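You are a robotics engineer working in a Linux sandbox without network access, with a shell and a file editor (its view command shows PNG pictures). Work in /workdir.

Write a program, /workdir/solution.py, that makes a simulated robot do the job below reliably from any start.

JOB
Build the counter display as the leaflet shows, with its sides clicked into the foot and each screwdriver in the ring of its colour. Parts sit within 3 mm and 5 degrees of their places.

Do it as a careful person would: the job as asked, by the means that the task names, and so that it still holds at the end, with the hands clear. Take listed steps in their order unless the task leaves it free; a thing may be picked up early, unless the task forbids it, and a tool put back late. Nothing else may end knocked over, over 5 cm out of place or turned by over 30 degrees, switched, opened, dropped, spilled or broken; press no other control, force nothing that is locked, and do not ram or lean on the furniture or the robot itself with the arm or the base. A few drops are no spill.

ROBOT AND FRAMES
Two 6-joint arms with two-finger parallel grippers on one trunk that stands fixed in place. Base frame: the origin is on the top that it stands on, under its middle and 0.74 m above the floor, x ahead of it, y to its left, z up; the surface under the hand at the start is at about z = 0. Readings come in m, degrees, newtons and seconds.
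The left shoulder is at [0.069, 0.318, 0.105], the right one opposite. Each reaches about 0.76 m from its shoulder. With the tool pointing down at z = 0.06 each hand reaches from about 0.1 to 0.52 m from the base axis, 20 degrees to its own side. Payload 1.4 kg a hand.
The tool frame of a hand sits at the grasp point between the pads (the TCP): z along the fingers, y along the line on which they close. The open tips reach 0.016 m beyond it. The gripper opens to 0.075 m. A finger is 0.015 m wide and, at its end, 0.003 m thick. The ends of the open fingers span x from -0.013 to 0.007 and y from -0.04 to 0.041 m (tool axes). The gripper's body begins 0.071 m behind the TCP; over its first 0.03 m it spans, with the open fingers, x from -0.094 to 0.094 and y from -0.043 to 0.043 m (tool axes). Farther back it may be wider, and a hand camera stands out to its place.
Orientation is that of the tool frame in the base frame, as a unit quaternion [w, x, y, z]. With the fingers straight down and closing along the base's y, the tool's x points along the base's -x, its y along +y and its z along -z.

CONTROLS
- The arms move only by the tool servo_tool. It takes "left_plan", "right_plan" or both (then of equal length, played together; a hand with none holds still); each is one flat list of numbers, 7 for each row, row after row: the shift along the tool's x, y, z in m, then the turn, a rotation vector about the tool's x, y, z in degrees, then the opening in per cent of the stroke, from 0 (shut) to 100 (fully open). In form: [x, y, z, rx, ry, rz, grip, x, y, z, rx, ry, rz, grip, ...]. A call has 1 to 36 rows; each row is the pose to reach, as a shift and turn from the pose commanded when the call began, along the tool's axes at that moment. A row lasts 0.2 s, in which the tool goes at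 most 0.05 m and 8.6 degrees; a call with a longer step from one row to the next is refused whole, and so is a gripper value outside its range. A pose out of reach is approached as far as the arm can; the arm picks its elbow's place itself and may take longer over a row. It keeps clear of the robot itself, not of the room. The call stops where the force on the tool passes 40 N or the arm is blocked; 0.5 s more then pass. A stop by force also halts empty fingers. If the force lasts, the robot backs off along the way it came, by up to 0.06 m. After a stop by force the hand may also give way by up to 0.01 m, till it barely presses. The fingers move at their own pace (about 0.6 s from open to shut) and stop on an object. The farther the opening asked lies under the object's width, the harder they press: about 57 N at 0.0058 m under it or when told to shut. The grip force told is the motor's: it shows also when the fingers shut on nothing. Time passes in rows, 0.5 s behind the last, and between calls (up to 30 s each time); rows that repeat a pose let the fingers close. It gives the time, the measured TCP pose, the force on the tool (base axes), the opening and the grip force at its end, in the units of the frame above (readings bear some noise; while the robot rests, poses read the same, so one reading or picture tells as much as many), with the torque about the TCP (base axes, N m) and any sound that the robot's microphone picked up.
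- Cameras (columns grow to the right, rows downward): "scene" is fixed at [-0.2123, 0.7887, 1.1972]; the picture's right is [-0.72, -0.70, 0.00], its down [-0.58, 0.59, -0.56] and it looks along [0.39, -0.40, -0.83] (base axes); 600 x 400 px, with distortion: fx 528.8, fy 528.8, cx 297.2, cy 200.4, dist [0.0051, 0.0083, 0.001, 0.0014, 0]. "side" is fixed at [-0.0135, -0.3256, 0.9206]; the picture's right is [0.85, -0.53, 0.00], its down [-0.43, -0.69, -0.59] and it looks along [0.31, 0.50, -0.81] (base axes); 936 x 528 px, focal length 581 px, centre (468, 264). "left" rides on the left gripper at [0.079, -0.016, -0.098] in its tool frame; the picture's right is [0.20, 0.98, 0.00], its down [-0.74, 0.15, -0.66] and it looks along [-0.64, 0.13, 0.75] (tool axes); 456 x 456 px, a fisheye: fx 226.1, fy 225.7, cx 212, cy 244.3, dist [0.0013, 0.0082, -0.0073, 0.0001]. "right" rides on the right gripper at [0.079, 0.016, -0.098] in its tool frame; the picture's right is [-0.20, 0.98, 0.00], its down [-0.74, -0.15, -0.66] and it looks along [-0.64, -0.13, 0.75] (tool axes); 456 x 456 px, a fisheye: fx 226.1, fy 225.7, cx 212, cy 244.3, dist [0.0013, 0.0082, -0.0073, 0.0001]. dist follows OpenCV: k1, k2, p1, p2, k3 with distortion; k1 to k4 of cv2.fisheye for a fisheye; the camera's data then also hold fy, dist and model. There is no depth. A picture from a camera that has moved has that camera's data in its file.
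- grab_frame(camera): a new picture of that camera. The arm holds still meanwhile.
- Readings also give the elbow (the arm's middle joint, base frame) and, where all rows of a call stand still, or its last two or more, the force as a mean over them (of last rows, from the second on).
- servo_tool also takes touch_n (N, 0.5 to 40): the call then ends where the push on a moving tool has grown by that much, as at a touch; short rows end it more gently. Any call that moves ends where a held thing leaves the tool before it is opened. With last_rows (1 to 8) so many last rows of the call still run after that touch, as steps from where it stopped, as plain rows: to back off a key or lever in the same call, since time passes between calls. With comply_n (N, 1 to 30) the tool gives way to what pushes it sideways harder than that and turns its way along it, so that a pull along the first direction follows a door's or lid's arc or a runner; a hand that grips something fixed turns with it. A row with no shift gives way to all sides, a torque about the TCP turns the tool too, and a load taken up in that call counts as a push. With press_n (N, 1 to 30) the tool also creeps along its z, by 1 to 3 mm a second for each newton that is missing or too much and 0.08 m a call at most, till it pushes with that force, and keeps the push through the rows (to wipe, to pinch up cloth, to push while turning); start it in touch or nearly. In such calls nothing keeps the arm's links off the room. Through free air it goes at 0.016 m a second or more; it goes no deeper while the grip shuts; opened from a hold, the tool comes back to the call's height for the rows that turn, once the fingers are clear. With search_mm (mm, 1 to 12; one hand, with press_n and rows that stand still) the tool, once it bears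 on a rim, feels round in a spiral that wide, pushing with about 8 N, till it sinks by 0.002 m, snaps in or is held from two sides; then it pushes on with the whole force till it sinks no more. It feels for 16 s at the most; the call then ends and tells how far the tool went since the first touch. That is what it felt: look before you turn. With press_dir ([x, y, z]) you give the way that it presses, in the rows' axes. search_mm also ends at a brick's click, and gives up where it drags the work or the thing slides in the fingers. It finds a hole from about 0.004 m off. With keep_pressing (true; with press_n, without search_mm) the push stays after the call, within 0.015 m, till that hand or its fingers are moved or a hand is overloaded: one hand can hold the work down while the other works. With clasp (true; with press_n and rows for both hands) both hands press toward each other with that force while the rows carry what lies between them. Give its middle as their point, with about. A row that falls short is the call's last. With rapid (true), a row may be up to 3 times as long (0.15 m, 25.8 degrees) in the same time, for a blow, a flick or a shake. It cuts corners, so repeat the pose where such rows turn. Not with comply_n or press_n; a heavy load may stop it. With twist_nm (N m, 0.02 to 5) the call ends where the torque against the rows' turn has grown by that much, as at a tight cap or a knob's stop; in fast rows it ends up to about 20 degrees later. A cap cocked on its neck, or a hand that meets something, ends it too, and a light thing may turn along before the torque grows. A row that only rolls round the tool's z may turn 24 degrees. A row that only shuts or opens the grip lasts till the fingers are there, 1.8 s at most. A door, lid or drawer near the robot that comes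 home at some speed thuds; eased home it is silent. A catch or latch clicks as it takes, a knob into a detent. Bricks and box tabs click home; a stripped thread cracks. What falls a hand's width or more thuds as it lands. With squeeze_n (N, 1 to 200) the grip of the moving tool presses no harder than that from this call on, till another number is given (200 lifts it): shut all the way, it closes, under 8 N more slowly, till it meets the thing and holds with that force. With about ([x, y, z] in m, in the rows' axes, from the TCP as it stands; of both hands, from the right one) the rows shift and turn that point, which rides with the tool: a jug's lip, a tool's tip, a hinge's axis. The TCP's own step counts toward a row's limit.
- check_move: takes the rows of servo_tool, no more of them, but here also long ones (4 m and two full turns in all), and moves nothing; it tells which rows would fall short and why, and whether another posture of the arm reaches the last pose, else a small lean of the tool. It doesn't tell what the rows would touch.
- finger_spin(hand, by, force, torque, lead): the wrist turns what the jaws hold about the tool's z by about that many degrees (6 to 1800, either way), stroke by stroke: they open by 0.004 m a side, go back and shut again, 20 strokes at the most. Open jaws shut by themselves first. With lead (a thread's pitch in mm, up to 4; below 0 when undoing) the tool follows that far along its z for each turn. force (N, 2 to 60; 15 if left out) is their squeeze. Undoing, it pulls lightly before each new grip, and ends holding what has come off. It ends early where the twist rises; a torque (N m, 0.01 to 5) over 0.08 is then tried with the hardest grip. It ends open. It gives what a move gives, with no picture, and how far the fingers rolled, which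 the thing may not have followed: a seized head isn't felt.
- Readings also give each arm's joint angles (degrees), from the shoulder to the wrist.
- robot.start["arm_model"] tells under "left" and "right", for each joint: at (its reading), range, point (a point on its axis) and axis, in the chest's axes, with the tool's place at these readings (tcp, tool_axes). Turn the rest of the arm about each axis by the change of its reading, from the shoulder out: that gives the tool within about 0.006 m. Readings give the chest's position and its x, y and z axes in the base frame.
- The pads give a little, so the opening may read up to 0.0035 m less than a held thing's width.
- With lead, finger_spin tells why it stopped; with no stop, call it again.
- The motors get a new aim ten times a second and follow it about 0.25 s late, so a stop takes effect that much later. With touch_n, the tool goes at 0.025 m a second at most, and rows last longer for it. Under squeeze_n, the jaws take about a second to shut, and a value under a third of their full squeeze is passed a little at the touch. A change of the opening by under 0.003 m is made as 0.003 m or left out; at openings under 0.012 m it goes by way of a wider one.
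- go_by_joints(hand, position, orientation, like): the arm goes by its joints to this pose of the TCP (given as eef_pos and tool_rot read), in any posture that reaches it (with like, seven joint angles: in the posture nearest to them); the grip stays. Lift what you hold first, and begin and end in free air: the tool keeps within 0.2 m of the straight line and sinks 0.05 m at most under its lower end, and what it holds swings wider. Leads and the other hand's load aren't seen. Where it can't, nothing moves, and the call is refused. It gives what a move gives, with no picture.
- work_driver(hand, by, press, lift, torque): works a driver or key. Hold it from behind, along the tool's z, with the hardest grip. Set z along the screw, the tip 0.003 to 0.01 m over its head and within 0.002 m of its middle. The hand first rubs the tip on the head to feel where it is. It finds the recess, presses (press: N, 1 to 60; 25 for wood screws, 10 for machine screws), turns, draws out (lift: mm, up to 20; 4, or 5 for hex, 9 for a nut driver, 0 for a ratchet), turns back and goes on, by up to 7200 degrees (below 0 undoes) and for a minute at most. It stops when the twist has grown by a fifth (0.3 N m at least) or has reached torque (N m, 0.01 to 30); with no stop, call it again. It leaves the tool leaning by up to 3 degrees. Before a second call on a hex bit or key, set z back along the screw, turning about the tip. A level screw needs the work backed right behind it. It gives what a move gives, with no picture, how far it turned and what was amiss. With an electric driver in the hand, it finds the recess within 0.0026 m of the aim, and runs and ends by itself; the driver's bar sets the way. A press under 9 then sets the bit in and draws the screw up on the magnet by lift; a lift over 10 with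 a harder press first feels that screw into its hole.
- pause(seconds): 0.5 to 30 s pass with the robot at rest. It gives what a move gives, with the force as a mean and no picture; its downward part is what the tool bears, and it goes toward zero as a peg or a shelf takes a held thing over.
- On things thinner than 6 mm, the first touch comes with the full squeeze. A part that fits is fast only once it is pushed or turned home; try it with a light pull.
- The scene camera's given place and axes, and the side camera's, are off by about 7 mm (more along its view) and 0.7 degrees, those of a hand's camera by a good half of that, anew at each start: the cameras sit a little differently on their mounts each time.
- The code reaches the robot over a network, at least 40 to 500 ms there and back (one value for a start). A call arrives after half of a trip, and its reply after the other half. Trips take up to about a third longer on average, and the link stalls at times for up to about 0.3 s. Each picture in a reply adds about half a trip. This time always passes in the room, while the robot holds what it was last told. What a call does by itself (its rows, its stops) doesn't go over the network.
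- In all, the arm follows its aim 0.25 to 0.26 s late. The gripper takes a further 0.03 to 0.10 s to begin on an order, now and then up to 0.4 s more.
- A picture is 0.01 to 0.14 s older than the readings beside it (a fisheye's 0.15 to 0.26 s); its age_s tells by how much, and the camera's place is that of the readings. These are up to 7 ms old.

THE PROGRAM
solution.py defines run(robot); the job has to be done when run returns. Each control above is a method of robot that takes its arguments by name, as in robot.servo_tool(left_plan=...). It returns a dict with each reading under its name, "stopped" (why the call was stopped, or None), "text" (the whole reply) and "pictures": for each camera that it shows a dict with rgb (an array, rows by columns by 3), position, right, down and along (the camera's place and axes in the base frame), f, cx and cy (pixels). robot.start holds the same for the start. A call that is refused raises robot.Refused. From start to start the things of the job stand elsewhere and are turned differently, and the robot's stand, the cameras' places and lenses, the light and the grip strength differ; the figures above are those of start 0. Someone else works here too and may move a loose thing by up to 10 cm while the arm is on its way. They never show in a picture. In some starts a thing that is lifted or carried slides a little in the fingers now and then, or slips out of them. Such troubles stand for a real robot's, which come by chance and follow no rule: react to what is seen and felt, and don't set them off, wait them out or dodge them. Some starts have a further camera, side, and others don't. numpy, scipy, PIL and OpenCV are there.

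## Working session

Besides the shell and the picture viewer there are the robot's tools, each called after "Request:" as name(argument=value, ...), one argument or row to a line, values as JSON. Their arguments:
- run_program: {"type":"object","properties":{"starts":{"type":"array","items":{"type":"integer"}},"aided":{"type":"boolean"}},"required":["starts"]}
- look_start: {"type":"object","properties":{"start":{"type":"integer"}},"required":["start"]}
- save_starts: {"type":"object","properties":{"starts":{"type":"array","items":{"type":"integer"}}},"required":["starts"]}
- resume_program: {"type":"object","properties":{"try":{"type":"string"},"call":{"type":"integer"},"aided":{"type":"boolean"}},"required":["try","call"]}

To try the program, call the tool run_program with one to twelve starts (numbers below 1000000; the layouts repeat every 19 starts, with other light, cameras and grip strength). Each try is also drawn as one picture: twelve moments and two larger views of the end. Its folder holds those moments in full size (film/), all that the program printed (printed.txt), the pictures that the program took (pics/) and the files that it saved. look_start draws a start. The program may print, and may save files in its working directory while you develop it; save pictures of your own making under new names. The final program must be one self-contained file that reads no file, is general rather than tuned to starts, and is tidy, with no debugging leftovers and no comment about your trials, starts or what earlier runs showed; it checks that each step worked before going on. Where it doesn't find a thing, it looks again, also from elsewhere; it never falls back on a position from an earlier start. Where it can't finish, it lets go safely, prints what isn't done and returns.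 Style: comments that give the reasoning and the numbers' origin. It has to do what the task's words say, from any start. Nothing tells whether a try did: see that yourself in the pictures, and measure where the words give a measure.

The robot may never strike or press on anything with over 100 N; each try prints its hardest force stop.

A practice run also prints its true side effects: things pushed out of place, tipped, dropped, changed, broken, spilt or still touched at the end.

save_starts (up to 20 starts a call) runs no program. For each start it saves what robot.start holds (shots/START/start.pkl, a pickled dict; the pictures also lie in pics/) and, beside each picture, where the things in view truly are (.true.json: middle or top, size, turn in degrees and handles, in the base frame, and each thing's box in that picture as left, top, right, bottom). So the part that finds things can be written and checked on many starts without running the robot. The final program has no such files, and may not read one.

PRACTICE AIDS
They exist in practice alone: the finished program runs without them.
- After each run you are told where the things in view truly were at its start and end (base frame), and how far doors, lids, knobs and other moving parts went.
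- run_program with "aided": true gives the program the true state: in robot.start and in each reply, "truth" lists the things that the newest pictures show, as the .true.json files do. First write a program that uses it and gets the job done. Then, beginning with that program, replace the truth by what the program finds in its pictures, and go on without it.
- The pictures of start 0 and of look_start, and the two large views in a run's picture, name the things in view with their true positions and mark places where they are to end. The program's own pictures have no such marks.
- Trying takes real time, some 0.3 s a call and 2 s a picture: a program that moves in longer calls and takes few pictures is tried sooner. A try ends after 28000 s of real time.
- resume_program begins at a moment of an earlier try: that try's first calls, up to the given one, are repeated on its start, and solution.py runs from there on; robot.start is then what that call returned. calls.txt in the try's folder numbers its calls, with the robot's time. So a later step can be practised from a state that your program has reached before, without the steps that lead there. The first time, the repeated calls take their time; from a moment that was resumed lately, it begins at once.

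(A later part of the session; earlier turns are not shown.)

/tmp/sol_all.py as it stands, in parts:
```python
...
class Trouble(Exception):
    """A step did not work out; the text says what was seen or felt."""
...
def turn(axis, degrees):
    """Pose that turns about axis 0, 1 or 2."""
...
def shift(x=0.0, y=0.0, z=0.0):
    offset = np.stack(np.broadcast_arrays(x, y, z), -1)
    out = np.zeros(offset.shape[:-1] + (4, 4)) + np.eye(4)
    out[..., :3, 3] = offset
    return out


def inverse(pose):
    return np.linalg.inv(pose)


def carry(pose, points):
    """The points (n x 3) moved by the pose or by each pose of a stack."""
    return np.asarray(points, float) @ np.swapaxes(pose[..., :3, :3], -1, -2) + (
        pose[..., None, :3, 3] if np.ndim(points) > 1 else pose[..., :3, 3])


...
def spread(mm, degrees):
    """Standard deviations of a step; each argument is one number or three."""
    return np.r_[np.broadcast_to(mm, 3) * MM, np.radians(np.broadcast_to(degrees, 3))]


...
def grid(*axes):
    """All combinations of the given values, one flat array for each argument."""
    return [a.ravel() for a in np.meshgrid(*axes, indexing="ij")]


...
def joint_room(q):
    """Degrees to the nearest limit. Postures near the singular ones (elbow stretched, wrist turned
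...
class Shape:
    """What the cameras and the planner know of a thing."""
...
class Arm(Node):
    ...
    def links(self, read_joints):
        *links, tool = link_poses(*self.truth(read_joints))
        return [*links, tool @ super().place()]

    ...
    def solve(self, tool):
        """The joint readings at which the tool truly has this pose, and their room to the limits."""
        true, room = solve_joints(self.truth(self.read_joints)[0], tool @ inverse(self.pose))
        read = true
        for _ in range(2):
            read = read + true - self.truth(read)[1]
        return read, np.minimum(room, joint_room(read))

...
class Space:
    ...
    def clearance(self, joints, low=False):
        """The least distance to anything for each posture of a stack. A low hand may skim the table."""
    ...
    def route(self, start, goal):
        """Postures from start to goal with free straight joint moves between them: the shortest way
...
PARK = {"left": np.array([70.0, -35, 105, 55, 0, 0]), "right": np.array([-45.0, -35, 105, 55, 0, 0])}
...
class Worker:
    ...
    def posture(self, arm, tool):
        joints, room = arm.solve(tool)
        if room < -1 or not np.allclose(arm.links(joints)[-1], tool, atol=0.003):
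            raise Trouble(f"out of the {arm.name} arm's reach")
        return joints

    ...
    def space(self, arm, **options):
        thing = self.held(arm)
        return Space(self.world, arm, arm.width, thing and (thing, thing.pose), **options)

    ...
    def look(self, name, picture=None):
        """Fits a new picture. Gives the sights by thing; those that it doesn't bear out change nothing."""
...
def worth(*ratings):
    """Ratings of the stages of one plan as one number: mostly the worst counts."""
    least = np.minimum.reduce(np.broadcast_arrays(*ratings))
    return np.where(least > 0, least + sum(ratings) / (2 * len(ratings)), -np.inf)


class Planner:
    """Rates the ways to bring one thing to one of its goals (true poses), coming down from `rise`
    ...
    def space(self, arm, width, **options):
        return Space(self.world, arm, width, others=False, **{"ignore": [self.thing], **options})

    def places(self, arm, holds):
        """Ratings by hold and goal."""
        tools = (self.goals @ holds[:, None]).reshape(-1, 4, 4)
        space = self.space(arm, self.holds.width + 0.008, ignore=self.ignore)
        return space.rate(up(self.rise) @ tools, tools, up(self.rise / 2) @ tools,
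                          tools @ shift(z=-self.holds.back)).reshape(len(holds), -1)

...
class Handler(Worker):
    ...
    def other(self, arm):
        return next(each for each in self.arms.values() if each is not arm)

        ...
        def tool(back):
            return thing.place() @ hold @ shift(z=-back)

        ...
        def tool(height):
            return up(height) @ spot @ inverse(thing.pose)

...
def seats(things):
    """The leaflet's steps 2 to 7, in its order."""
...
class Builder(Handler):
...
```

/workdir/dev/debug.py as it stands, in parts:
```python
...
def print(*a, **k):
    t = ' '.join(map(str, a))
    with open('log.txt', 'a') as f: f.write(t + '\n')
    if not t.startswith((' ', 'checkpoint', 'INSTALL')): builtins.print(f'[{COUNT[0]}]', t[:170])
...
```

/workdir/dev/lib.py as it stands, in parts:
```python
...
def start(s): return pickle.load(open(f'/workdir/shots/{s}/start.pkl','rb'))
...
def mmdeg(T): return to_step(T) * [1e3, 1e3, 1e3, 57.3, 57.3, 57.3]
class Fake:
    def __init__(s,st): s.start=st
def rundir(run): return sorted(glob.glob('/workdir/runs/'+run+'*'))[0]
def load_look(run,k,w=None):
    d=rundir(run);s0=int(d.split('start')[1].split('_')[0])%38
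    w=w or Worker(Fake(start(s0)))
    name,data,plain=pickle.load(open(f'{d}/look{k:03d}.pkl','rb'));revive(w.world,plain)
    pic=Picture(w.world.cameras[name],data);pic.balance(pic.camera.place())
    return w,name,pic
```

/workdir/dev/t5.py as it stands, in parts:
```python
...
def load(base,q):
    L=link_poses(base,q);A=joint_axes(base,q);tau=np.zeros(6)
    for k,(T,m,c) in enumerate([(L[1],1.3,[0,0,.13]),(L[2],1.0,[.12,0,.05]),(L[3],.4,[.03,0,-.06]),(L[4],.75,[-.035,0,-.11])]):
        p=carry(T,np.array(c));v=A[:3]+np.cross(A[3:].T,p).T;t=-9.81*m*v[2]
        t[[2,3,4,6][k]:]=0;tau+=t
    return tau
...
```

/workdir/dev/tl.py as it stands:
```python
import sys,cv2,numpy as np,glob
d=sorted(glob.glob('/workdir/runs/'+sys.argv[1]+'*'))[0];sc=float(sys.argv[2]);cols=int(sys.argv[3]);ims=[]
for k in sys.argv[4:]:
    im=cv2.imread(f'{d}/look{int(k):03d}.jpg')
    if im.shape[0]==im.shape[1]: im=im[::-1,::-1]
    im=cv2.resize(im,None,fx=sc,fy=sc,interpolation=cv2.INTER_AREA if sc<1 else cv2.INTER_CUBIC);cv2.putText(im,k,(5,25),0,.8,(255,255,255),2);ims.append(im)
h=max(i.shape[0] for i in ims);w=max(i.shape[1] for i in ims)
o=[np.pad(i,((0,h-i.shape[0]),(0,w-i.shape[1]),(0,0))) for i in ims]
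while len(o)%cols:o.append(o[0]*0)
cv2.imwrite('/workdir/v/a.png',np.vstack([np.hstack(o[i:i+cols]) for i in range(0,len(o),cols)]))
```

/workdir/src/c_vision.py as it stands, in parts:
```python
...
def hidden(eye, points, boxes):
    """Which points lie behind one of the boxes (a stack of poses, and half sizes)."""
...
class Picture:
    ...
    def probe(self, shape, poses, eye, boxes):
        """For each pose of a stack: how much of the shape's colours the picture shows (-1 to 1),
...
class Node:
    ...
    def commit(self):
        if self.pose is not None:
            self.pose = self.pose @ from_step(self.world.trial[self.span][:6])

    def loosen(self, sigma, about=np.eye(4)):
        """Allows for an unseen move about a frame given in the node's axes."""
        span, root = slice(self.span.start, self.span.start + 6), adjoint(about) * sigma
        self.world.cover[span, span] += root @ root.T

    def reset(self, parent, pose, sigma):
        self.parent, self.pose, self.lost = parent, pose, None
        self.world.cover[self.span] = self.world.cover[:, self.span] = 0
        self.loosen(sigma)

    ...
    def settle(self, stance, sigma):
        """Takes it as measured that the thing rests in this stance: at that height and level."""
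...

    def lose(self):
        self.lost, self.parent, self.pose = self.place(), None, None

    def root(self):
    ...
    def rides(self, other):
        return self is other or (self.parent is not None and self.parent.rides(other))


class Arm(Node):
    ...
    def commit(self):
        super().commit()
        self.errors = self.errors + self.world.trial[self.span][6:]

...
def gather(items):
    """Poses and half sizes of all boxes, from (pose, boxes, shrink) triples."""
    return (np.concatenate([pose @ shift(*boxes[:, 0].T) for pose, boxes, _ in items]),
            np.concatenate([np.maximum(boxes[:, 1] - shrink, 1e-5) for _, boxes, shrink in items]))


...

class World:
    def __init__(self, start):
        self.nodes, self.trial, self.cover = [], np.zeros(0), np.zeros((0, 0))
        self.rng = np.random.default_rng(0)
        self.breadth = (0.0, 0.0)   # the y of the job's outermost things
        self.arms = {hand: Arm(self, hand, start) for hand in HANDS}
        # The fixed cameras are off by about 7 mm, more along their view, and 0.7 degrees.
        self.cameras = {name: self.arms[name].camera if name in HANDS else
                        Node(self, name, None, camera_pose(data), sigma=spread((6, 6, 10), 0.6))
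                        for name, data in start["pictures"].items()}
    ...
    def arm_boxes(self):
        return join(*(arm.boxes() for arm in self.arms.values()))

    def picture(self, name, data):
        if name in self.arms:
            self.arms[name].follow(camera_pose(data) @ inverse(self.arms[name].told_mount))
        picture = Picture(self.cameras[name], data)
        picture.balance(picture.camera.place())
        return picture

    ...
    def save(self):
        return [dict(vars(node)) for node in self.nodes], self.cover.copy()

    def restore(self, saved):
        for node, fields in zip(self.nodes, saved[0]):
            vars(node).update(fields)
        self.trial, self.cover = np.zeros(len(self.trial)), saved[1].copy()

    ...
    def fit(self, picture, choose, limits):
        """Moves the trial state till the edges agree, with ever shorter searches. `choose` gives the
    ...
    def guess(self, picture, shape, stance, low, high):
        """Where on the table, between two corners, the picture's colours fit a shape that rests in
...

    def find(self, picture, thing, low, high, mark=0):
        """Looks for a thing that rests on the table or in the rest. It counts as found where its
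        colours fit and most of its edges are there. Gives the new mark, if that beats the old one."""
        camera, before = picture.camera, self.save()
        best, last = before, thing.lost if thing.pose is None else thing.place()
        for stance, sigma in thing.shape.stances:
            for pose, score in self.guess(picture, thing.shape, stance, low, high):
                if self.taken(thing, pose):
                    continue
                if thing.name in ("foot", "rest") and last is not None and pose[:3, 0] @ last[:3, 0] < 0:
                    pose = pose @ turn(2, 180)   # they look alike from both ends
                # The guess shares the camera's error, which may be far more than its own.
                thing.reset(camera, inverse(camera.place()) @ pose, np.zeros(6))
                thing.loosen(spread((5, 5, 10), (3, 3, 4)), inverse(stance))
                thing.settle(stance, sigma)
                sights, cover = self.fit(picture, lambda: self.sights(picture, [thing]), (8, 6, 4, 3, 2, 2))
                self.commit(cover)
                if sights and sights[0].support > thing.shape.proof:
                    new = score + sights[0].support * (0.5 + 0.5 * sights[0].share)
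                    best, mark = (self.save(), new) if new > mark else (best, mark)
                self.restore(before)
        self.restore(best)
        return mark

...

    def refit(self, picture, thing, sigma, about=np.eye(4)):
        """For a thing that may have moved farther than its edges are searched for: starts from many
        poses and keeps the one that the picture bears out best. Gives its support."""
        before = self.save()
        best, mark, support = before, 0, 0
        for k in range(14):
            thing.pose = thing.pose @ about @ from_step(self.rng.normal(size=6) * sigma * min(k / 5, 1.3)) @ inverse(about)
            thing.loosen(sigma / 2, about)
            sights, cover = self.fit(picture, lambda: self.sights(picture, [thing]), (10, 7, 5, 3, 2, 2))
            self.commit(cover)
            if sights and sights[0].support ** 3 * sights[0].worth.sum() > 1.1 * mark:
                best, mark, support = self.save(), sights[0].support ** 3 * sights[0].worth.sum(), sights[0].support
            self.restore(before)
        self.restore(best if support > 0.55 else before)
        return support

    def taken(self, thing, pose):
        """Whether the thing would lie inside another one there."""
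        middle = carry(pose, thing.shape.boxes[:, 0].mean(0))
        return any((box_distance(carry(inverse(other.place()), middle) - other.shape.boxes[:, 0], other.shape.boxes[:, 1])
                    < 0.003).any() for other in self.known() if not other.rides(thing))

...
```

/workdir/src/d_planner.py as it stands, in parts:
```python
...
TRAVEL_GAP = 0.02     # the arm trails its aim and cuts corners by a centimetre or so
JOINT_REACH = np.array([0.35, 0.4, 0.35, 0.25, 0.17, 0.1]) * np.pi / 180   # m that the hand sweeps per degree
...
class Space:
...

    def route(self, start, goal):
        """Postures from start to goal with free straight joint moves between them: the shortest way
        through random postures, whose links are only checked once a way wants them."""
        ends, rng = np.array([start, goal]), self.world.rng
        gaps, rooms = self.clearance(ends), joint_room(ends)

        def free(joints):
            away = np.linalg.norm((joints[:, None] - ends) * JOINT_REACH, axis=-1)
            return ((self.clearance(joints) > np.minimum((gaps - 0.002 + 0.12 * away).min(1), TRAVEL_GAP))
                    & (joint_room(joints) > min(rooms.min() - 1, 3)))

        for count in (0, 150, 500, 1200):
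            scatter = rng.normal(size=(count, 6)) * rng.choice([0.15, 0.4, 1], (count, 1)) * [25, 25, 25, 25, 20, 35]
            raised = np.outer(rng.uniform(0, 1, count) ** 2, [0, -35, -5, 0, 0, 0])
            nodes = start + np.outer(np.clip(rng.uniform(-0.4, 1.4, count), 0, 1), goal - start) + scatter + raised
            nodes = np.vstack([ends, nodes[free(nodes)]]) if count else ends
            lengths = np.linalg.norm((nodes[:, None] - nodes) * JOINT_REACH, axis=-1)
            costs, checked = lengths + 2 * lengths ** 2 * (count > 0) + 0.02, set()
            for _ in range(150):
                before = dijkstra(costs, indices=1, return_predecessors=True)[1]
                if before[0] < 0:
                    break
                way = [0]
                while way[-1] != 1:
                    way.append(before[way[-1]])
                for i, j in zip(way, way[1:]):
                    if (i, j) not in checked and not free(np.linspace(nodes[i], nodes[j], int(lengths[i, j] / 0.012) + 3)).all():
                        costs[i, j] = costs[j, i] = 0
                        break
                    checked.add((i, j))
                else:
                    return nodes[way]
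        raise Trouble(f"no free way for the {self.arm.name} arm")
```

```bash
cd /workdir && grep -v checkpoint runs/018_start1/log.txt | awk '/INSTALL sign/{f=1}f' | head -45 | cut -c1-190
```

```text
INSTALL sign t 330.4 call 152
 PICK sign left at [  0. -10.  78.] z [ 0.   -0.34 -0.94] x [-0.    0.94 -0.34]
  look 46 left c156 t342 [ 0.2  0.6 -0.4  0.   0.1 -0. ] foot:0.59/76 rest:0.99/94 leaflet:0.95/27 sign:0.94/56 first:0.96/33 second:0.88/118 three:0.85/91 two:0.84/71
  look 47 left c158 t346 [-0.6 -0.1 -1.1  0.  -0.2 -0. ] foot:0.53/69 rest:0.93/68 leaflet:0.92/25 sign:0.79/71 first:0.90/11 second:0.90/129 three:0.79/60 two:0.99/33
  look 48 left c160 t350 [-0.6 -0.6  0.2 -0.   0.1  0.2] foot:0.43/56 rest:0.95/59 leaflet:0.85/22 sign:0.80/70 second:0.87/62 three:0.90/14
   clamp w 0.0045 [-0.3  0.  -0.9 -0.  -0.1  0. ]
  look 49 left c165 t357 [ 0.1 -0.   0.4  0.   0.1 -0. ] foot:0.41/58 rest:0.93/72 leaflet:0.98/25 sign:1.00/76 second:0.92/94 three:0.88/27 two:1.00/10
     in hand w 0.0045 [-0.   0.9 -0.5  0.6 -0.5 -0.1]
 MEET [-51. -33. 134.  -5. -24.  70.] at [  0. -90.  58.] z [ 0.    0.98 -0.17] x [-0.   -0.17 -0.98]
  look 50 left c168 t367 [-0.1  0.3  0.3 -0.1  0.1 -0.2] rest:1.00/8 sign:0.92/76
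     in hand w 0.0045 [ 0.4  1.8  0.8  0.7 -0.6 -0.1]
  look 51 right c172 t380 [0.5 1.7 3.8 0.2 0.  0.3] three:0.42/58 foot:0.53/45 rest:0.91/83 leaflet:0.84/44 sign:0.79/57 first:0.78/29 second:0.84/55 two:0.73/38 yellow:0.61/11 blue:0.80/11 
  look 52 right c174 t384 [ 0.1  0.4  0.4  0.   0.1 -0.1] foot:0.36/50 rest:0.89/69 leaflet:0.79/42 sign:0.72/64 first:0.82/32 second:0.84/63 three:0.53/63 two:0.77/38 yellow:0.68/12 blue:0.
  look 53 right c177 t389 [-0.1  1.1 -0.9  0.1  0.1 -0.2] foot:0.52/56 rest:1.00/42 leaflet:0.80/39 sign:0.50/77 first:0.88/34 second:0.83/92 three:0.61/70 two:0.77/38 yellow:0.70/13 blue:0.
   clamp w 0.0045 [ 0.4 -0.  -0.2 -0.   0.  -0. ]
  look 54 right c185 t401 [ 0.   0.3  0.2 -0.   0.   0. ] foot:0.50/56 rest:1.00/42 leaflet:0.77/38 sign:0.53/65 first:0.89/35 second:0.77/92 three:0.63/70 two:0.79/38 yellow:0.65/13 blue:0.
     refit sign 0.65
  look 55 right c185 t401 [-0.   0.1  0.1  0.   0.  -0. ] foot:0.50/56 rest:1.00/42 leaflet:0.78/38 sign:0.65/62 first:0.89/35 second:0.77/92 three:0.63/70 two:0.80/37 yellow:0.65/13 blue:0.
     in hand w 0.0045 [-6.7 -0.2 -1.4  0.3 -3.6 -0.9]
  look 56 right c189 t420 [-1.  -3.5 -1.7 -0.6 -0.8 -0.7] leaflet:0.38/36 sign:0.74/64 first:0.81/36 second:0.58/66 three:0.81/132 two:0.67/38 green:0.56/6
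     in hand w 0.0045 [-7.  -0.7 -0.7  0.1 -4.2 -0.7]
  look 57 right c194 t427 [-0. -0.  0. -0.  0.  0.] leaflet:0.12/35 first:0.20/31 second:0.09/65 three:0.17/123 two:0.25/27 sign:0.69/57
     refit sign 0.73
  look 58 right c194 t427 [-0. -0.  0. -0.  0.  0.] leaflet:0.12/35 first:0.24/31 second:0.09/65 three:0.17/123 two:0.25/27 sign:0.73/57
     in hand w 0.0045 [-7.9 -1.1  0.3  0.7 -4.3 -0.3]
     bear () [-1.9  6.1 29.4 -3.9  6.1 33.2] rot [ 1.  -0.7  0.5] F [2.9 2.9 1.7]
  look 59 right c200 t438 [-0. -0.  0. -0.  0.  0.] leaflet:0.06/33 first:0.39/31 second:0.07/72 three:0.16/119 two:0.21/26 sign:0.73/46
     in hand w 0.0045 [-8.1 -1.1  0.8  0.9 -4.5 -0.3]
     bear () [-2.8  3.6 36.5 -3.   3.6 37.3] rot [ 0.2 -0.4  0.1] F [-0.6 -4.3 -0.2]
     bear () [-2.8  1.7 24.3 -5.6  1.7 24.4] rot [0.  0.4 0.7] F [1.6 3.5 0.7]
  look 60 right c211 t454 [-0. -0. -0. -0.  0.  0.] leaflet:0.39/35 first:0.40/23 second:0.09/75 three:0.14/131 two:0.11/27 sign:0.64/54
     refit sign 0.74
  look 61 right c211 t454 [-0. -0.  0.  0.  0.  0.] leaflet:0.39/35 first:0.38/24 second:0.08/75 three:0.14/131 two:0.11/27 sign:0.75/61
     in hand w 0.0045 [-8.9 -1.5  2.2 -0.1 -5.1 -0.9]
     bear () [ -7.    4.3   2.5 -11.4   4.3   3. ] rot [ 0.2 -0.2  1.1] F [1.1 2.3 0.2]
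  look 62 right c216 t465 [-1.9  0.3  0.1  0.  -0.1 -0.2] leaflet:0.15/37 first:0.03/20 second:0.10/91 three:0.18/91 two:0.02/43 sign:0.69/61
 DONE sign [-5.5  0.1  0.2  3.4 -0.1  1.1] rot [ 0.3  0.6 -2.3]
INSTALL yellow driver t 464.7 call 216
 PICK yellow driver left at [12.  3. 58.] z [-0.92 -0.21 -0.34] x [-0.33 -0.08  0.94]
  look 63 left c221 t484 [ 1.5 -1.1 -0.7 -0.3  0.2 -0.1] foot:0.20/105 sign:0.05/18 first:0.31/104 three:0.29/105 two:0.21/143 leaflet:0.38/27 yellow:0.86/69 blue:0.83/50 red:0.91/50 orange:
     found yellow 1.67 [381. 550.  12.]
  look 64 left c221 t484 [ 0.1 -0.1 -0.1 -0.  -0.  -0. ] foot:0.20/105 leaflet:0.28/27 sign:0.25/16 first:0.34/110 three:0.32/104 two:0.21/142 yellow:0.89/69 blue:0.90/50 red:0.90/50 orange:
  look 65 left c223 t490 [ 1.1  0.1 -0.7 -0.2 -0.2 -0.2] foot:0.19/110 leaflet:0.34/16 sign:0.24/23 first:0.36/92 two:0.30/108 three:1.00/31 yellow:0.81/73 blue:0.80/55 red:0.90/47 orange:0.
     found yellow 1.6 [382. 550.  13.]
  look 66 left c223 t490 [ 0.2 -0.   0.  -0.1  0.   0. ] foot:0.21/110 leaflet:0.38/16 sign:0.26/24 first:0.36/92 two:0.32/108 three:1.00/31 yellow:0.82/73 blue:0.79/55 red:0.90/47 orange:0.
```

```bash
cd /workdir && grep -n 'look' runs/018_start9/log.txt | awk -F: '$1>170 && $1<240' | cut -c1-200 | sed 's/leaflet[^ ]* //; s/rest[^ ]* //; s/\[[^]]*\]//' | head -32
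```

```text
172:  look 60 left c226 t507  foot:0.56/85 first:0.94/32 two:0.89/9 yellow:0.91/87 blue:0.80/74 red:0.75/52 green:0.69/66
173:  look 61 left c228 t510  foot:0.47/85 first:1.00/30 two:0.89/9 yellow:0.90/81 blue:0.80/71 red:0.80/53 green:0.70/67
175:  look 62 left c228 t510  foot:0.47/85 first:1.00/30 two:0.89/9 yellow:0.86/80 blue:0.79/71 red:0.80/53 green:0.70/67
176:  look 63 left c230 t514  foot:0.55/75 first:1.00/19 yellow:0.66/72 blue:0.82/73 red:0.69/50 green:0.63/41
178:  look 64 left c238 t526  foot:0.48/82 first:1.00/27 yellow:0.73/54 blue:0.82/81 red:0.86/59 green:0.64/61
181:  look 65 left c240 t535  foot:0.60/82 first:0.95/54 two:0.78/12 yellow:0.67/50 red:0.84/102
183:  look 66 left c240 t535  foot:0.63/82 first:0.95/53 two:0.78/12 yellow:0.76/49 red:0.82/101
186:  look 67 left c245 t545  foot:0.52/70 first:0.95/23 yellow:0.82/89 red:0.81/103
188:  look 68 left c249 t559  three:0.28/6 foot:0.74/93 first:0.94/63 two:0.94/23 yellow:0.92/115 blue:0.83/37 red:0.83/70 orange:0.80/31 green:0.95/42
189:  look 69 left c252 t565  foot:0.68/82 first:1.00/50 yellow:0.76/126 red:0.95/57 orange:0.79/31 green:0.89/49
190:  look 70 left c254 t568  foot:0.58/72 first:1.00/30 yellow:0.60/127 red:0.95/43 orange:0.74/29 green:0.84/52
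192:  look 71 left c259 t576  foot:0.78/88 first:0.98/44 yellow:0.80/100 red:0.92/26 orange:0.82/28 green:0.83/48
196:  look 72 left c262 t601  sign:0.78/68 second:0.88/68 three:0.90/47 yellow:0.58/106
198:  look 73 left c262 t601  sign:0.85/61 second:0.88/68 three:0.88/48 yellow:0.68/104
201:  look 74 left c265 t606  sign:0.77/66 second:0.89/75 three:0.83/78 yellow:0.66/106
203:  look 75 left c265 t606  sign:0.86/60 second:0.87/75 three:0.83/78 yellow:0.66/108
209:  look 76 left c282 t635  sign:0.91/59 second:0.72/77 three:0.83/81 yellow:0.59/106
211:  look 77 left c282 t635  sign:0.91/59 second:0.72/77 three:0.83/81 yellow:0.60/108
217:  look 78 left c296 t659  sign:0.88/61 second:0.89/72 three:0.87/70 yellow:0.69/108
219:  look 79 left c296 t659  sign:0.87/61 second:0.90/72 three:0.87/70 yellow:0.66/113
225:  look 80 left c311 t686  sign:0.83/63 second:0.65/70 three:0.90/63 yellow:0.68/113
227:  look 81 left c311 t686  sign:0.84/62 second:0.65/70 three:0.90/63 yellow:0.76/113
230:  look 82 left c316 t694  sign:0.92/64 second:0.96/71 three:0.81/73 yellow:0.79/111
233:  look 83 left c321 t706  sign:0.96/41 second:0.82/76 three:0.77/93 two:0.89/46 yellow:0.64/104
```

```bash
cd /workdir && python3 dev/tl.py 018_start9 0.75 2 64 72 78 83
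```

```text
(no output)
```

View /workdir/v/a.png

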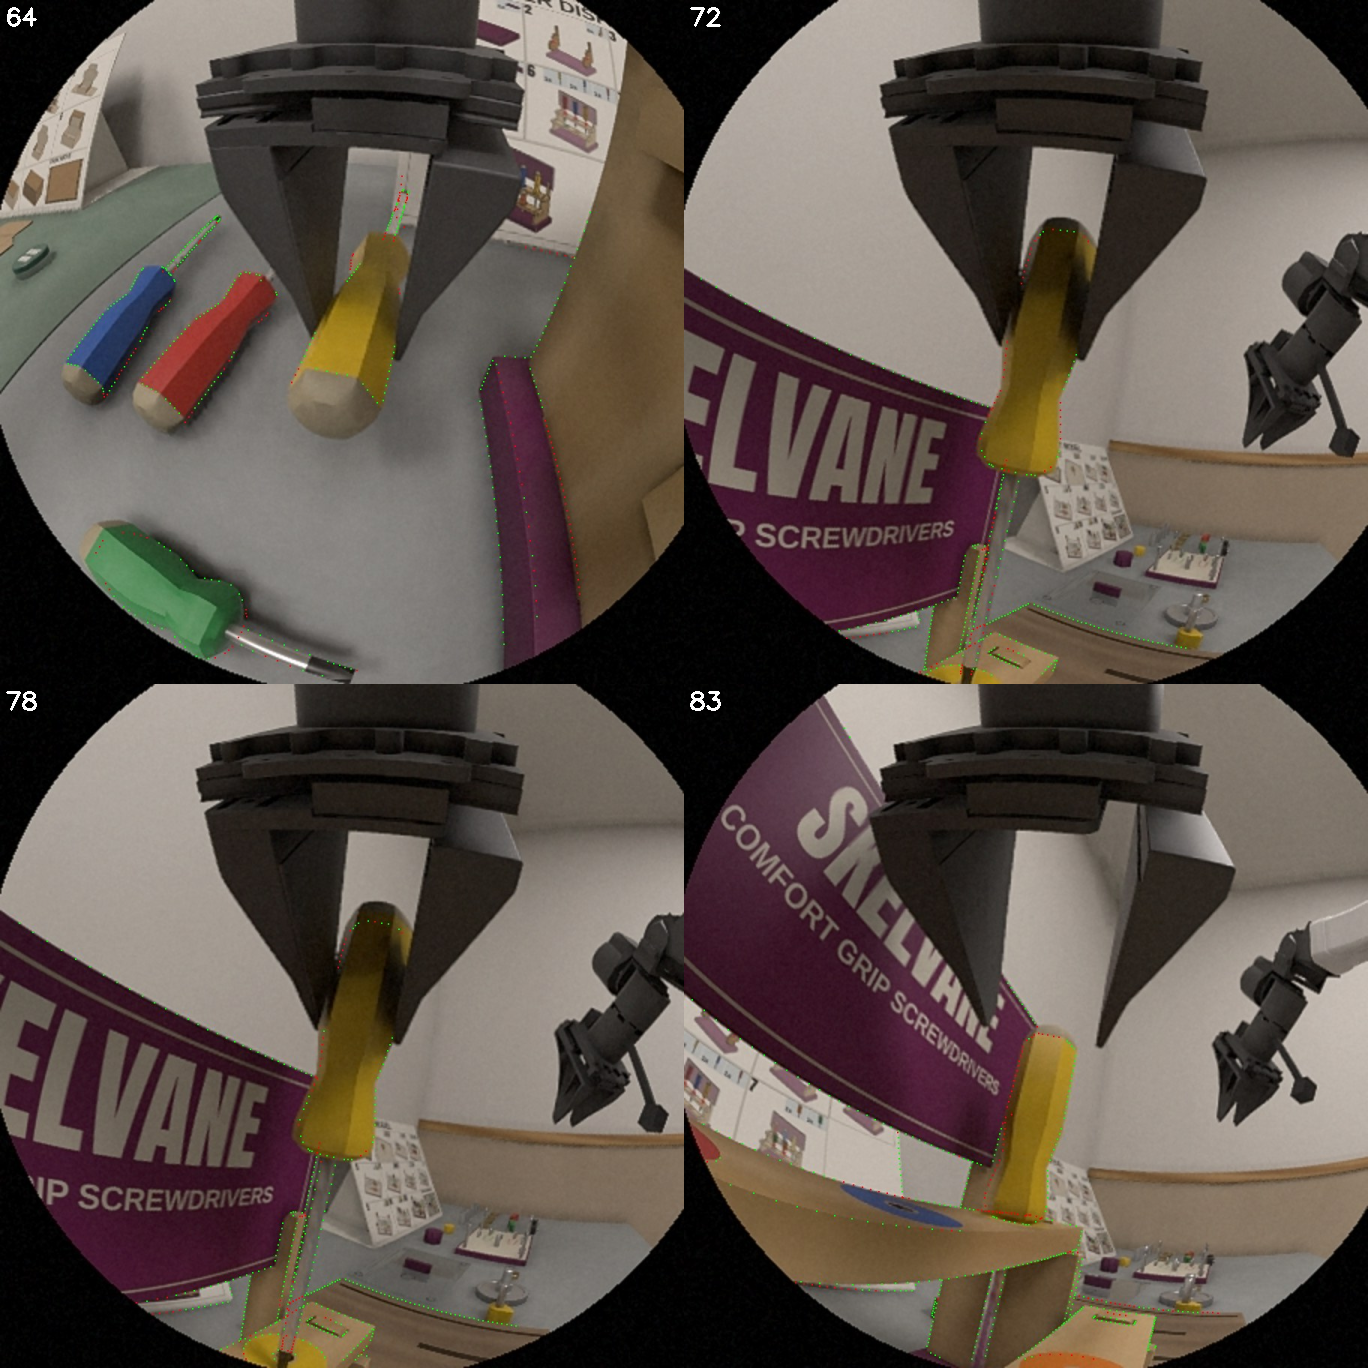

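```bash
cd /workdir && for r in 018_start1 018_start9; do grep -v checkpoint runs/$r/log.txt | awk '/INSTALL first/{f=1}/INSTALL sign/{f=0}f' | grep -E 'INSTALL|bear|DONE|call .*snap|PICK' | cut -c1-120; done | head -90
```

```text
INSTALL first side t 90.5 call 32
 PICK first side left at [ 3.  0. 88.] z [ 0.5   0.   -0.87] x [-0.87  0.   -0.5 ]
     bear () [ 0.1  0.4 12.3] rot [ 0.2 -0.  -0.4] F [1.9 1.7 0.8]
     bear (0,) [-0.2  0.7  3.5] rot [ 0.3 -0.  -0.3] F [ 0.1 -0.1  0. ]
     bear (5,) [-1.4  0.7  1.8] rot [ 0.3 -0.  -0.2] F [2.8 2.6 6.4]
     bear (10,) [-1.9 -0.1  0.8] rot [ 0.2  0.2 -0.2] F [-1.3 -0.1  9.8]
   call 61 None snap F [-1.1, -0.2, 15.3] w 0.0083
     bear (15,) [-3.8 -0.7 -1. ] rot [ 0.1  0.4 -0.1] F [-1.1 -0.2 15.3]
     bear () [-1.1  0.2  1.3] rot [ 0.1 -0.1 -0.4] F [-1.8 -1.1 -0.8]
 DONE first side [0.5 0.4 0.1] rot [ 0.1 -0.6 -0.4]
INSTALL second side t 154.8 call 65
 PICK second side left at [ 3.  0. 88.] z [ 0.5   0.   -0.87] x [-0.87  0.   -0.5 ]
     bear () [ 0.  -0.7 14.3] rot [-0.1 -0.1 -0.2] F [ 0.6  0.2 -0.5]
     bear (0,) [ 0.5 -0.4  2.7] rot [-0.2 -0.3 -0.3] F [ 1.2  1.  -0.2]
     bear (5,) [-0.5  0.5  1.4] rot [ 0.  -0.2 -0.2] F [0.6 0.6 4.4]
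     bear (10,) [-1.1 -0.4  0.7] rot [ 0.  -0.2 -0.2] F [-0.7 -0.6 10.5]
   call 91 None snap F [-2.0, 0.2, 13.6] w 0.0083
     bear (15,) [-4.3 -0.2 -2.5] rot [ 0.   0.7 -0.3] F [-2.   0.2 13.6]
     bear () [-0.3 -0.1  1.1] rot [ 0.2 -0.3 -0.2] F [ 0.8  0.  -0.3]
 DONE second side [ 0.5 -0.3  0.1] rot [ 0.1 -0.5 -0.6]
INSTALL three-hole rail t 210.9 call 95
 PICK three-hole rail left at [ 0. 45. 20.] z [-0.    0.34 -0.94] x [-0.    0.94  0.34]
     bear () [0.3 0.5 8.4 0.4 0.5 9. ] rot [ 0.2  0.2 -0. ] F [ 0.8 -0.3  0.6]
     bear () [ 0.7 -0.1  1.6  1.1 -0.1  2.1] rot [ 0.1 -0.2 -0.1] F [3.8 0.2 2.8]
 DONE three-hole rail [-0.3  0.4  0.5 -0.   0.4  2.7] rot [ 0.6 -0.8 -0.1]
INSTALL two-hole rail t 276.7 call 128
 PICK two-hole rail left at [ 0.  0. 22.] z [ 0.16 -0.   -0.99] x [-0.  1. -0.]
     bear () [-0.8  1.2  9.2  0.9  1.2 10.2] rot [ 0.3 -0.2 -0.4] F [1.5 0.9 3. ]
 DONE two-hole rail [-1.6  1.3  1.7  0.3  1.3 -1. ] rot [-0.7  0.6 -0.5]
INSTALL first side t 95.8 call 32
 PICK first side right at [ 3.  0. 88.] z [ 0.5   0.   -0.87] x [-0.87  0.   -0.5 ]
     bear () [-0.5 -0.3 11.9] rot [-0.2 -0.  -0. ] F [ 0.6  1.9 -0.1]
     bear (0,) [-0.6  0.6  2.8] rot [ 0.1 -0.1 -0. ] F [1.6 3.1 0.4]
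     bear (5,) [-1.9 -0.   2. ] rot [ 0.2 -0.   0.1] F [-1.1 -0.8  3.9]
     bear (10,) [-2.7 -0.3  1.3] rot [0.2 0.1 0.1] F [-0.6 -1.5  9.5]
   call 60 None snap F [0.8, 1.0, 15.3] w 0.0085
     bear (15,) [-4.1 -0.6 -0.6] rot [-0.2  0.4  0.2] F [ 0.8  1.  15.3]
     bear () [-1.1  0.6  1.6] rot [ 0.2 -0.   0.1] F [-1.4 -0.3 -2.6]
 DONE first side [-0.5  0.3  1.7] rot [-0.1 -0.4 -0. ]
INSTALL second side t 158.2 call 64
 PICK second side right at [ 3.  0. 88.] z [ 0.5   0.   -0.87] x [-0.87  0.   -0.5 ]
     bear () [ 3.4  1.3 19.8] rot [ 0.3 -0.7 -0.1] F [1.  2.7 7. ]
     bear () [ 1.2 -0.1 22. ] rot [ 0.2 -0.3 -0.1] F [-2.6 -0.4 -2.3]
     bear () [-0.9  0.5 15.3] rot [ 0.1 -0.1 -0.1] F [ 0.5 -0.1 -0.4]
     bear (0,) [-0.6 -0.1  3.2] rot [ 0.1 -0.1 -0. ] F [ 0.3 -0.1  0.3]
     bear (5,) [-1.5 -0.3  2.2] rot [ 0.1 -0.1 -0.1] F [1.2 0.  5.4]
     bear (10,) [-2.2 -0.5  1.6] rot [0.1 0.  0.1] F [ 0.2  0.5 10.9]
   call 96 None snap F [-1.3, 1.2, 16.1] w 0.0083
     bear (15,) [-3.9 -1.6  0.1] rot [-0.3  0.4  0. ] F [-1.3  1.2 16.1]
     bear () [-1.2  0.2  1.6] rot [-0.1 -0.1 -0.2] F [-2.2 -1.2 -1.3]
 DONE second side [-0.1 -0.2  1.1] rot [-0.1 -0.3 -0.1]
INSTALL three-hole rail t 228.0 call 100
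 PICK three-hole rail left at [ 0. 15. 20.] z [ 0.   -0.5  -0.87] x [-0.    0.87 -0.5 ]
INSTALL three-hole rail t 264.8 call 115
     bear () [ 1.3 -1.3 19.5  0.7 -1.3 16.6] rot [-0.7 -0.7  0.2] F [ 1.7 -1.7  3.4]
     bear () [-0.5  1.2 21.  -1.1  1.2 20.9] rot [-0.   0.1  0.2] F [-2.   3.  -3.1]
     bear () [ 1.7 -3.9 20.7  2.6 -4.  15.6] rot [-1.3 -1.  -0.2] F [ 1.7 -1.1  3.7]
     bear () [-0.4 -0.5 21.  -0.1 -0.5 20.3] rot [-0.2 -0.2 -0.1] F [-1.   1.7 -2.7]
     bear () [-0.3 -0.2  9.8 -0.2 -0.2  9. ] rot [-0.2 -0.3 -0. ] F [ 1.5 -1.3  0.9]
     bear () [-0.6 -0.   4.3 -0.1 -0.1  1.9] rot [-0.6 -0.3 -0.1] F [ 2.8 -3.4  1.4]
 DONE three-hole rail [-0.3  1.1  1.2 -0.1  1.1  1.2] rot [-0.   0.1 -0. ]
INSTALL two-hole rail t 320.0 call 143
 PICK two-hole rail right at [  0. -75.  24.] z [ 0.15  0.34 -0.93] x [ 0.05 -0.94 -0.34]
     bear () [ 0.7 -0.2 11.9  1.3 -0.2 12.3] rot [ 0.1 -0.6 -0.1] F [0.9 0.8 3. ]
 DONE two-hole rail [-0.2  0.9 -0.3  0.5  0.9  0.7] rot [ 0.3 -0.3 -0.2]
```

```bash
cd /workdir && cp -r src /tmp/src_018 && python3 - <<'P'
import re
def sub(f,a,b,n=1):
    s=open(f).read()
    assert s.count(a)>=1,(f,a)
    if n==1: assert s.count(a)==1,(f,a,s.count(a))
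    open(f,'w').write(s.replace(a,b))
f='src/c_vision.py'
sub(f,'''    def lose(self):
        self.lost, self.parent, self.pose = self.place(), None, None
''','''    def lose(self, fallen=False):
        """Marks the thing as missing. Unless it has fallen, its old place stays out of bounds."""
        self.lost = self.place()
        if fallen:
            self.parent = self.pose = None

    def pose_in(self, ancestor):
        return np.eye(4) if self is ancestor else self.parent.pose_in(ancestor) @ self.pose
''')
sub(f,'''class World:
    def __init__(self, start):''','''def borne_out(sights, thing):
    """The support (see Sight) for a thing together with all that stands on it."""
    own = [sight for sight in sights if sight.thing.rides(thing)]
    return sum(sight.support * sight.worth.sum() for sight in own) / (sum(sight.worth.sum() for sight in own) + 1e-9)


class World:
    def __init__(self, start):''')
s=open(f).read()
a=s.index('    def find(self, picture, thing, low, high, mark=0):');b=s.index('    def refit(self')
s=s[:a]+'''    def members(self, thing):
        return [other for other in self.things.values() if other.rides(thing)]

    def colours(self, picture, thing, place):
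        """A shape with the probes of a thing and of all that stands on it, less those that they
        would hide from each other at about this place."""
        members, shape = self.members(thing), Shape()
        if len(members) == 1:
            return thing.shape
        eye = carry(inverse(place), picture.camera.place()[:3, 3])
        for member in members:
            probes = member.shape.probes
            points = carry(member.pose_in(thing), probes[:, :3])
            others = gather([(other.pose_in(thing), other.shape.boxes, 0) for other in members if other is not member])
            # Where a colour must not be, what stands behind counts as well.
            clear = ~hidden(eye, points + (points - eye) * (probes[:, 4:] < 0), others)
            shape.probes = np.vstack([shape.probes, np.c_[points, probes[:, 3:]][clear]])
        return shape

    def find(self, picture, thing, low, high, mark=0):
        """Looks for a thing that rests on the table or in the rest. It counts as found where its
        colours fit and most of its edges are there. Gives the new mark, if that beats the old one."""
        camera, before, members = picture.camera, self.save(), self.members(thing)
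        best, last = before, thing.lost if thing.pose is None else thing.place()
        for stance, sigma in thing.shape.stances:
            for pose, score in self.guess(picture, self.colours(picture, thing, last), stance, low, high):
                if self.taken(thing, pose):
                    continue
                if thing.name in ("foot", "rest") and last is not None and pose[:3, 0] @ last[:3, 0] < 0:
                    pose = pose @ turn(2, 180)   # they look alike from both ends
                # The guess shares the camera's error, which may be far more than its own.
                thing.reset(camera, inverse(camera.place()) @ pose, np.zeros(6))
                thing.loosen(spread((5, 5, 10), (3, 3, 4)), inverse(stance))
                thing.settle(stance, sigma)
                sights, cover = self.fit(picture, lambda: self.sights(picture, members), (8, 6, 4, 3, 2, 2))
                self.commit(cover)
                support = borne_out(sights, thing)
                if support > thing.shape.proof - 0.1 * (len(members) > 1):
                    new = score + support * (0.5 + 0.5 * max(sight.share for sight in sights))
                    best, mark = (self.save(), new) if new > mark else (best, mark)
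                self.restore(before)
        self.restore(best)
        return mark

    def find_near(self, picture, thing, sights):
        """Checks whether a thing on the table fits better somewhere near by, where someone may have put it."""
        place = thing.place()
        value, seen = picture.probe(self.colours(picture, thing, place), place[None], picture.camera.place(), self.arm_boxes())
        share = max((sight.share for sight in sights if sight.thing.rides(thing)), default=0)
        mark = max(value[0] / (seen[0] + 0.25) + borne_out(sights, thing) * (0.5 + 0.5 * share) + 0.2, 0.9)
        return self.find(picture, thing, place[:2, 3] - 0.14, place[:2, 3] + 0.14, mark) > mark

'''+s[b:]
open(f,'w').write(s)
P
cd dev && cat > t20.py <<'P'
from lib import *
for k in (56,57,59,62,63,66):
    w,name,pic=load_look('018_start1',k);W=w.world;F=w.things['foot']
    w.things['sign'].lose(True) if k>=62 else None
    _,s=w.look(name,pic);p0=F.place();t0=time.time()
    r=W.find_near(pic,F,s.values());t1=time.time()
    _,s2=w.look(name,pic)
    print(k,name,round(borne_out(s.values(),F),2),r,round(borne_out(s2.values(),F),2),mmdeg(inverse(p0)@F.place()).round(1),round(t1-t0,1))
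P
ls -d ../runs/018_start1*; sed -i "s#def rundir(run): return sorted(glob.glob('/workdir/runs/'+run+'\*'))\[0\]#def rundir(run): return sorted(glob.glob('/workdir/runs/'+run+'*'),key=len)[0]#" lib.py; python3 t20.py
```

```text
../runs/018_start1
../runs/018_start18
56 right 0.74 False 0.77 [ 0.  0. -0. -0. -0.  0.] 0.8
57 right 0.16 True 0.86 [13.1 10.   0.2  0.  -0.1  9. ] 0.7
59 right 0.17 True 0.82 [15.2  9.9  0.2  0.  -0.1  8.8] 0.6
62 right 0.09 False 0.09 [ 0.  0.  0. -0.  0. -0.] 0.4
63 left 0.26 True 0.76 [19.2 11.2  0.  -0.1 -0.1  9.4] 0.9
66 left 0.35 False 0.36 [ 0.1  0.3 -0.  -0.   0.   0. ] 0.6
```

```bash
cd /workdir/dev && cat > t21.py <<'P'
from lib import *
w,name,pic=load_look('018_start9',71,Builder(Fake(start(9))));W=w.world
ck=pickle.load(open(rundir('018_start9')+'/front.ck','rb'));W.breadth=ck[2]
seat=seats(w.things)[5];arm=seat.part.parent
P=Planner(W,seat.part,seat.base.place()@seat.goals,seat.entry+.01)
r=P.places(arm,inverse(seat.part.pose)[None])[0];print(r.round(1));seat.goal=seat.goals[r.argmax()]
goal=w.posture(arm,w.tool(seat,seat.entry+.015));sp=w.space(arm)
print(arm.read_joints,goal,sp.clearance(np.array([arm.read_joints,goal])),joint_room(np.array([arm.read_joints,goal])))
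for k in range(8):
    t0=time.time()
    try: print(len(sp.route(arm.read_joints,goal)),round(time.time()-t0,1))
    except Trouble as e: print(e,round(time.time()-t0,1))
w,name,pic=load_look('018_start9',83,Builder(Fake(start(9))));W=w.world;W.breadth=ck[2]
arm=w.arms['left'];sp=w.space(arm);goal=PARK['left']
print(arm.read_joints,goal,sp.clearance(np.array([arm.read_joints,goal])),joint_room(np.array([arm.read_joints,goal])))
for k in range(8):
    t0=time.time()
    try: print(len(sp.route(arm.read_joints,goal)),round(time.time()-t0,1))
    except Trouble as e: print(e,round(time.time()-t0,1))
P
python3 t21.py
```

```text
[-7.9 -7.5 -6.8 -5.6 -3.6 -1.2 -2.5 -1.6 -2.3 -1.5  0.   0.9  1.   1.   1.   1.   1.   0.3 -0.9 -3.1 -5.1 -6.4 -7.2 -7.7 -8.  -8.2 -8.3 -8.4 -8.4 -8.5 -8.5 -8.5 -8.4
 -8.4 -8.3 -8.1]
[ -8.06  30.51  88.31  60.6   19.91 -90.72] [-58.42   4.22  84.68  21.07  -5.17   1.92] [0.02 0.01] [27.28 29.84]
5 0.4
7 0.7
5 0.8
4 0.8
5 0.4
4 0.9
6 1.0
6 1.1
[-51.46 -11.37 132.37 -24.02  13.09   6.59] [ 70. -35. 105.  55.   0.   0.] [0.03 0.03] [42.63 14.67]
8 0.0
8 0.1
9 0.1
7 0.1
7 0.0
7 0.0
8 0.0
7 0.1
```

```bash
cd /workdir && python3 - <<'P'
f='src/d_planner.py'
s=open(f).read()
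a=s.index('    def route(self, start, goal):')
s=s[:a]+'''    def route(self, start, goal):
        """Postures from start to goal with free straight joint moves between them: the shortest way
        through random postures, whose links are only checked once a way wants them."""
        ends, rng = np.array([start, goal]), self.world.rng
        gaps, rooms = self.clearance(ends), joint_room(ends)
        rise, back = grid([0, 0.03, 0.07, 0.12, 0.18], [0, 0.04, 0.09])
        escapes = self.arm.solve((shift(z=rise) @ self.arm.links(ends)[-1][:, None] @ shift(z=-back))[:, 1:].reshape(-1, 4, 4))[0]

        def free(joints):
            """Near its ends, a way only has to gain room step by step."""
            away = np.linalg.norm((joints[:, None] - ends) * JOINT_REACH, axis=-1)
            return ((self.clearance(joints) > np.minimum((gaps - 0.002 + gain * away).min(1), TRAVEL_GAP))
                    & (joint_room(joints) > min(rooms.min() - 1, 3)))

        def linked(a, b):
            return free(np.linspace(a, b, int(np.linalg.norm((b - a) * JOINT_REACH) / 0.012) + 3)).all()

        for count, gain in ((0, 0.12), (150, 0.12), (500, 0.12), (1000, 0.12), (1000, 0.06), (1500, 0.03), (1500, 0.01)):
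            scatter = rng.normal(size=(count, 6)) * rng.choice([0.15, 0.4, 1], (count, 1)) * [25, 25, 25, 25, 20, 35]
            raised = np.outer(rng.uniform(0, 1, count) ** 2, [0, -35, -5, 0, 0, 0])
            nodes = start + np.outer(np.clip(rng.uniform(-0.4, 1.4, count), 0, 1), goal - start) + scatter + raised
            nodes = np.vstack([escapes, nodes])
            nodes = np.vstack([ends, nodes[free(nodes)]])
            lengths = np.linalg.norm((nodes[:, None] - nodes) * JOINT_REACH, axis=-1)
            costs, checked = lengths + 2 * lengths ** 2 * (count > 0) + 0.02, set()
            for _ in range(200):
                before = dijkstra(costs, indices=1, return_predecessors=True)[1]
                if before[0] < 0:
                    break
                way = [0]
                while way[-1] != 1:
                    way.append(before[way[-1]])
                for i, j in zip(way, way[1:]):
                    if (i, j) not in checked and not linked(nodes[i], nodes[j]):
                        costs[i, j] = costs[j, i] = 0
                        break
                    checked.add((i, j))
                else:
                    for k in range(len(way) - 2, 0, -1):   # leaves out needless corners
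                        if linked(nodes[way[k - 1]], nodes[way[k + 1]]):
                            del way[k]
                    return nodes[way]
        raise Trouble(f"no free way for the {self.arm.name} arm")
'''
open(f,'w').write(s)
P
cd dev && python3 t21.py | tail -19
```

```text
 -8.4 -8.3 -8.1]
[ -8.06  30.51  88.31  60.6   19.91 -90.72] [-58.42   4.22  84.68  21.07  -5.17   1.92] [0.02 0.01] [27.28 29.84]
4 1.0
6 1.4
5 1.9
4 2.4
4 1.7
4 2.2
6 1.7
4 1.8
[-51.46 -11.37 132.37 -24.02  13.09   6.59] [ 70. -35. 105.  55.   0.   0.] [0.03 0.03] [42.63 14.67]
3 0.1
3 0.1
3 0.1
3 0.1
3 0.1
3 0.1
3 0.1
3 0.1
```

```bash
cd /workdir/dev && cat > t22.py <<'P'
from lib import *
np.set_printoptions(precision=1,suppress=True)
w,name,pic=load_look('018_start9',71,Builder(Fake(start(9))));W=w.world
ck=pickle.load(open(rundir('018_start9')+'/front.ck','rb'));W.breadth=ck[2]
seat=seats(w.things)[5];arm=seat.part.parent
P=Planner(W,seat.part,seat.base.place()@seat.goals,seat.entry+.01)
r=P.places(arm,inverse(seat.part.pose)[None])[0];seat.goal=seat.goals[r.argmax()]
goal=w.posture(arm,w.tool(seat,seat.entry+.015));sp=w.space(arm)
line=np.linspace(arm.read_joints,goal,20);print(sp.clearance(line)*1e3)
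for k in range(3):
    way=sp.route(arm.read_joints,goal);print(way)
    for a,b in zip(way,way[1:]): print('  ',sp.clearance(np.linspace(a,b,10))*1e3, arm.links(b)[-1][:3,3]*1e3)
ends=np.array([arm.read_joints,goal]);rise, back = grid([0, 0.03, 0.07, 0.12, 0.18], [0, 0.04, 0.09])
q,room=arm.solve((shift(z=rise) @ arm.links(ends)[-1][:, None] @ shift(z=-back)).reshape(-1, 4, 4))
print(room.reshape(2,5,3));print(sp.clearance(q).reshape(2,5,3)*1e3)
P
python3 t22.py
```

```text
[ 21.7  30.   30.   23.2  15.7  -4.1 -22.8  -8.7 -13.4 -11.   -8.4 -14.9 -14.3 -14.1 -12.4 -11.6  -8.1  -4.1  -6.4  14. ]
[[ -8.1  30.5  88.3  60.6  19.9 -90.7]
 [-13.1   1.8  82.5  43.6  15.4 -93.7]
 [-38.1  -8.3  84.1  31.7  16.6 -56.6]
 [-58.4   4.2  84.7  21.1  -5.2   1.9]]
   [21.7 30.  30.  30.  30.  30.  30.  30.  30.  30. ] [455.7 118.7 322.6]
   [30. 30. 30. 30. 30. 30. 30. 30. 30. 30.] [311.4 -17.1 398.4]
   [30.  30.  30.  30.  30.  30.  25.1 20.2 18.  14. ] [ 310.5 -113.2  309.8]
[[ -8.1  30.5  88.3  60.6  19.9 -90.7]
 [ -8.9   4.2  79.9  57.8  18.5 -92.9]
 [-21.2  -3.   79.6  51.3  18.9 -71.8]
 [-41.4  -7.4  84.6  28.8   6.5 -30.7]
 [-56.2  -2.7  86.4  22.   -5.2  -9.3]
 [-58.4   4.2  84.7  21.1  -5.2   1.9]]
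   [21.7 30.  30.  30.  30.  30.  30.  30.  30.  30. ] [437.6 147.3 286.6]
   [30.  30.  30.  30.  30.  29.3 27.  29.7 30.  30. ] [375.7  72.5 343.6]
   [30. 30. 30. 30. 30. 30. 30. 30. 30. 30.] [333.1 -14.7 381.4]
   [30. 30. 30. 30. 30. 30. 30. 30. 30. 30.] [302.8 -82.2 350.2]
   [30.  30.  27.  24.4 22.4 21.2 20.2 18.9 18.1 14. ] [ 310.5 -113.2  309.8]
[[  -8.1   30.5   88.3   60.6   19.9  -90.7]
 [  -4.    19.7   83.9   58.6   16.3  -93.6]
 [ -28.    -1.3   80.7   57.9   10.  -102. ]
 [ -54.5   -6.1   82.6   24.9   -2.9  -25.5]
 [ -58.4    4.2   84.7   21.1   -5.2    1.9]]
   [21.7 28.9 30.  30.  30.  30.  30.  30.  30.  30. ] [470.9 186.3 147. ]
   [30.  30.  30.  30.  30.  30.  30.  29.3 20.7 24.4] [368.9  49.1 312.9]
   [24.4 20.5 23.2 29.8 30.  30.  30.  30.  30.  30. ] [286.9 -69.3 399.1]
   [30.  30.  30.  30.  30.  30.  29.2 24.2 20.3 14. ] [ 310.5 -113.2  309.8]
[[[ 22.9  18.5   6.9]
  [ 20.9  11.8  -0.7]
  [ 12.    2.2 -12.8]
  [ -0.3 -12.7 -32.6]
  [-22.7 -32.8 -36.9]]

 [[ 29.4  31.5  33. ]
  [ 24.5  26.5  27.9]
  [ 16.2  18.4  19.7]
  [ -5.1  -4.    0.5]
  [ -5.1  -5.1  -5.1]]]
[[[ 21.7  30.   30. ]
  [ 30.   30.   25.6]
  [ 30.   28.9  11.4]
  [ 25.9  11.4 -10.7]
  [ -0.2 -10.9 -14.3]]

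 [[ 14.   27.8  30. ]
  [ 19.8  30.   30. ]
  [ 30.   30.   30. ]
  [ 30.   30.   30. ]
  [ 30.   30.   30. ]]]
```

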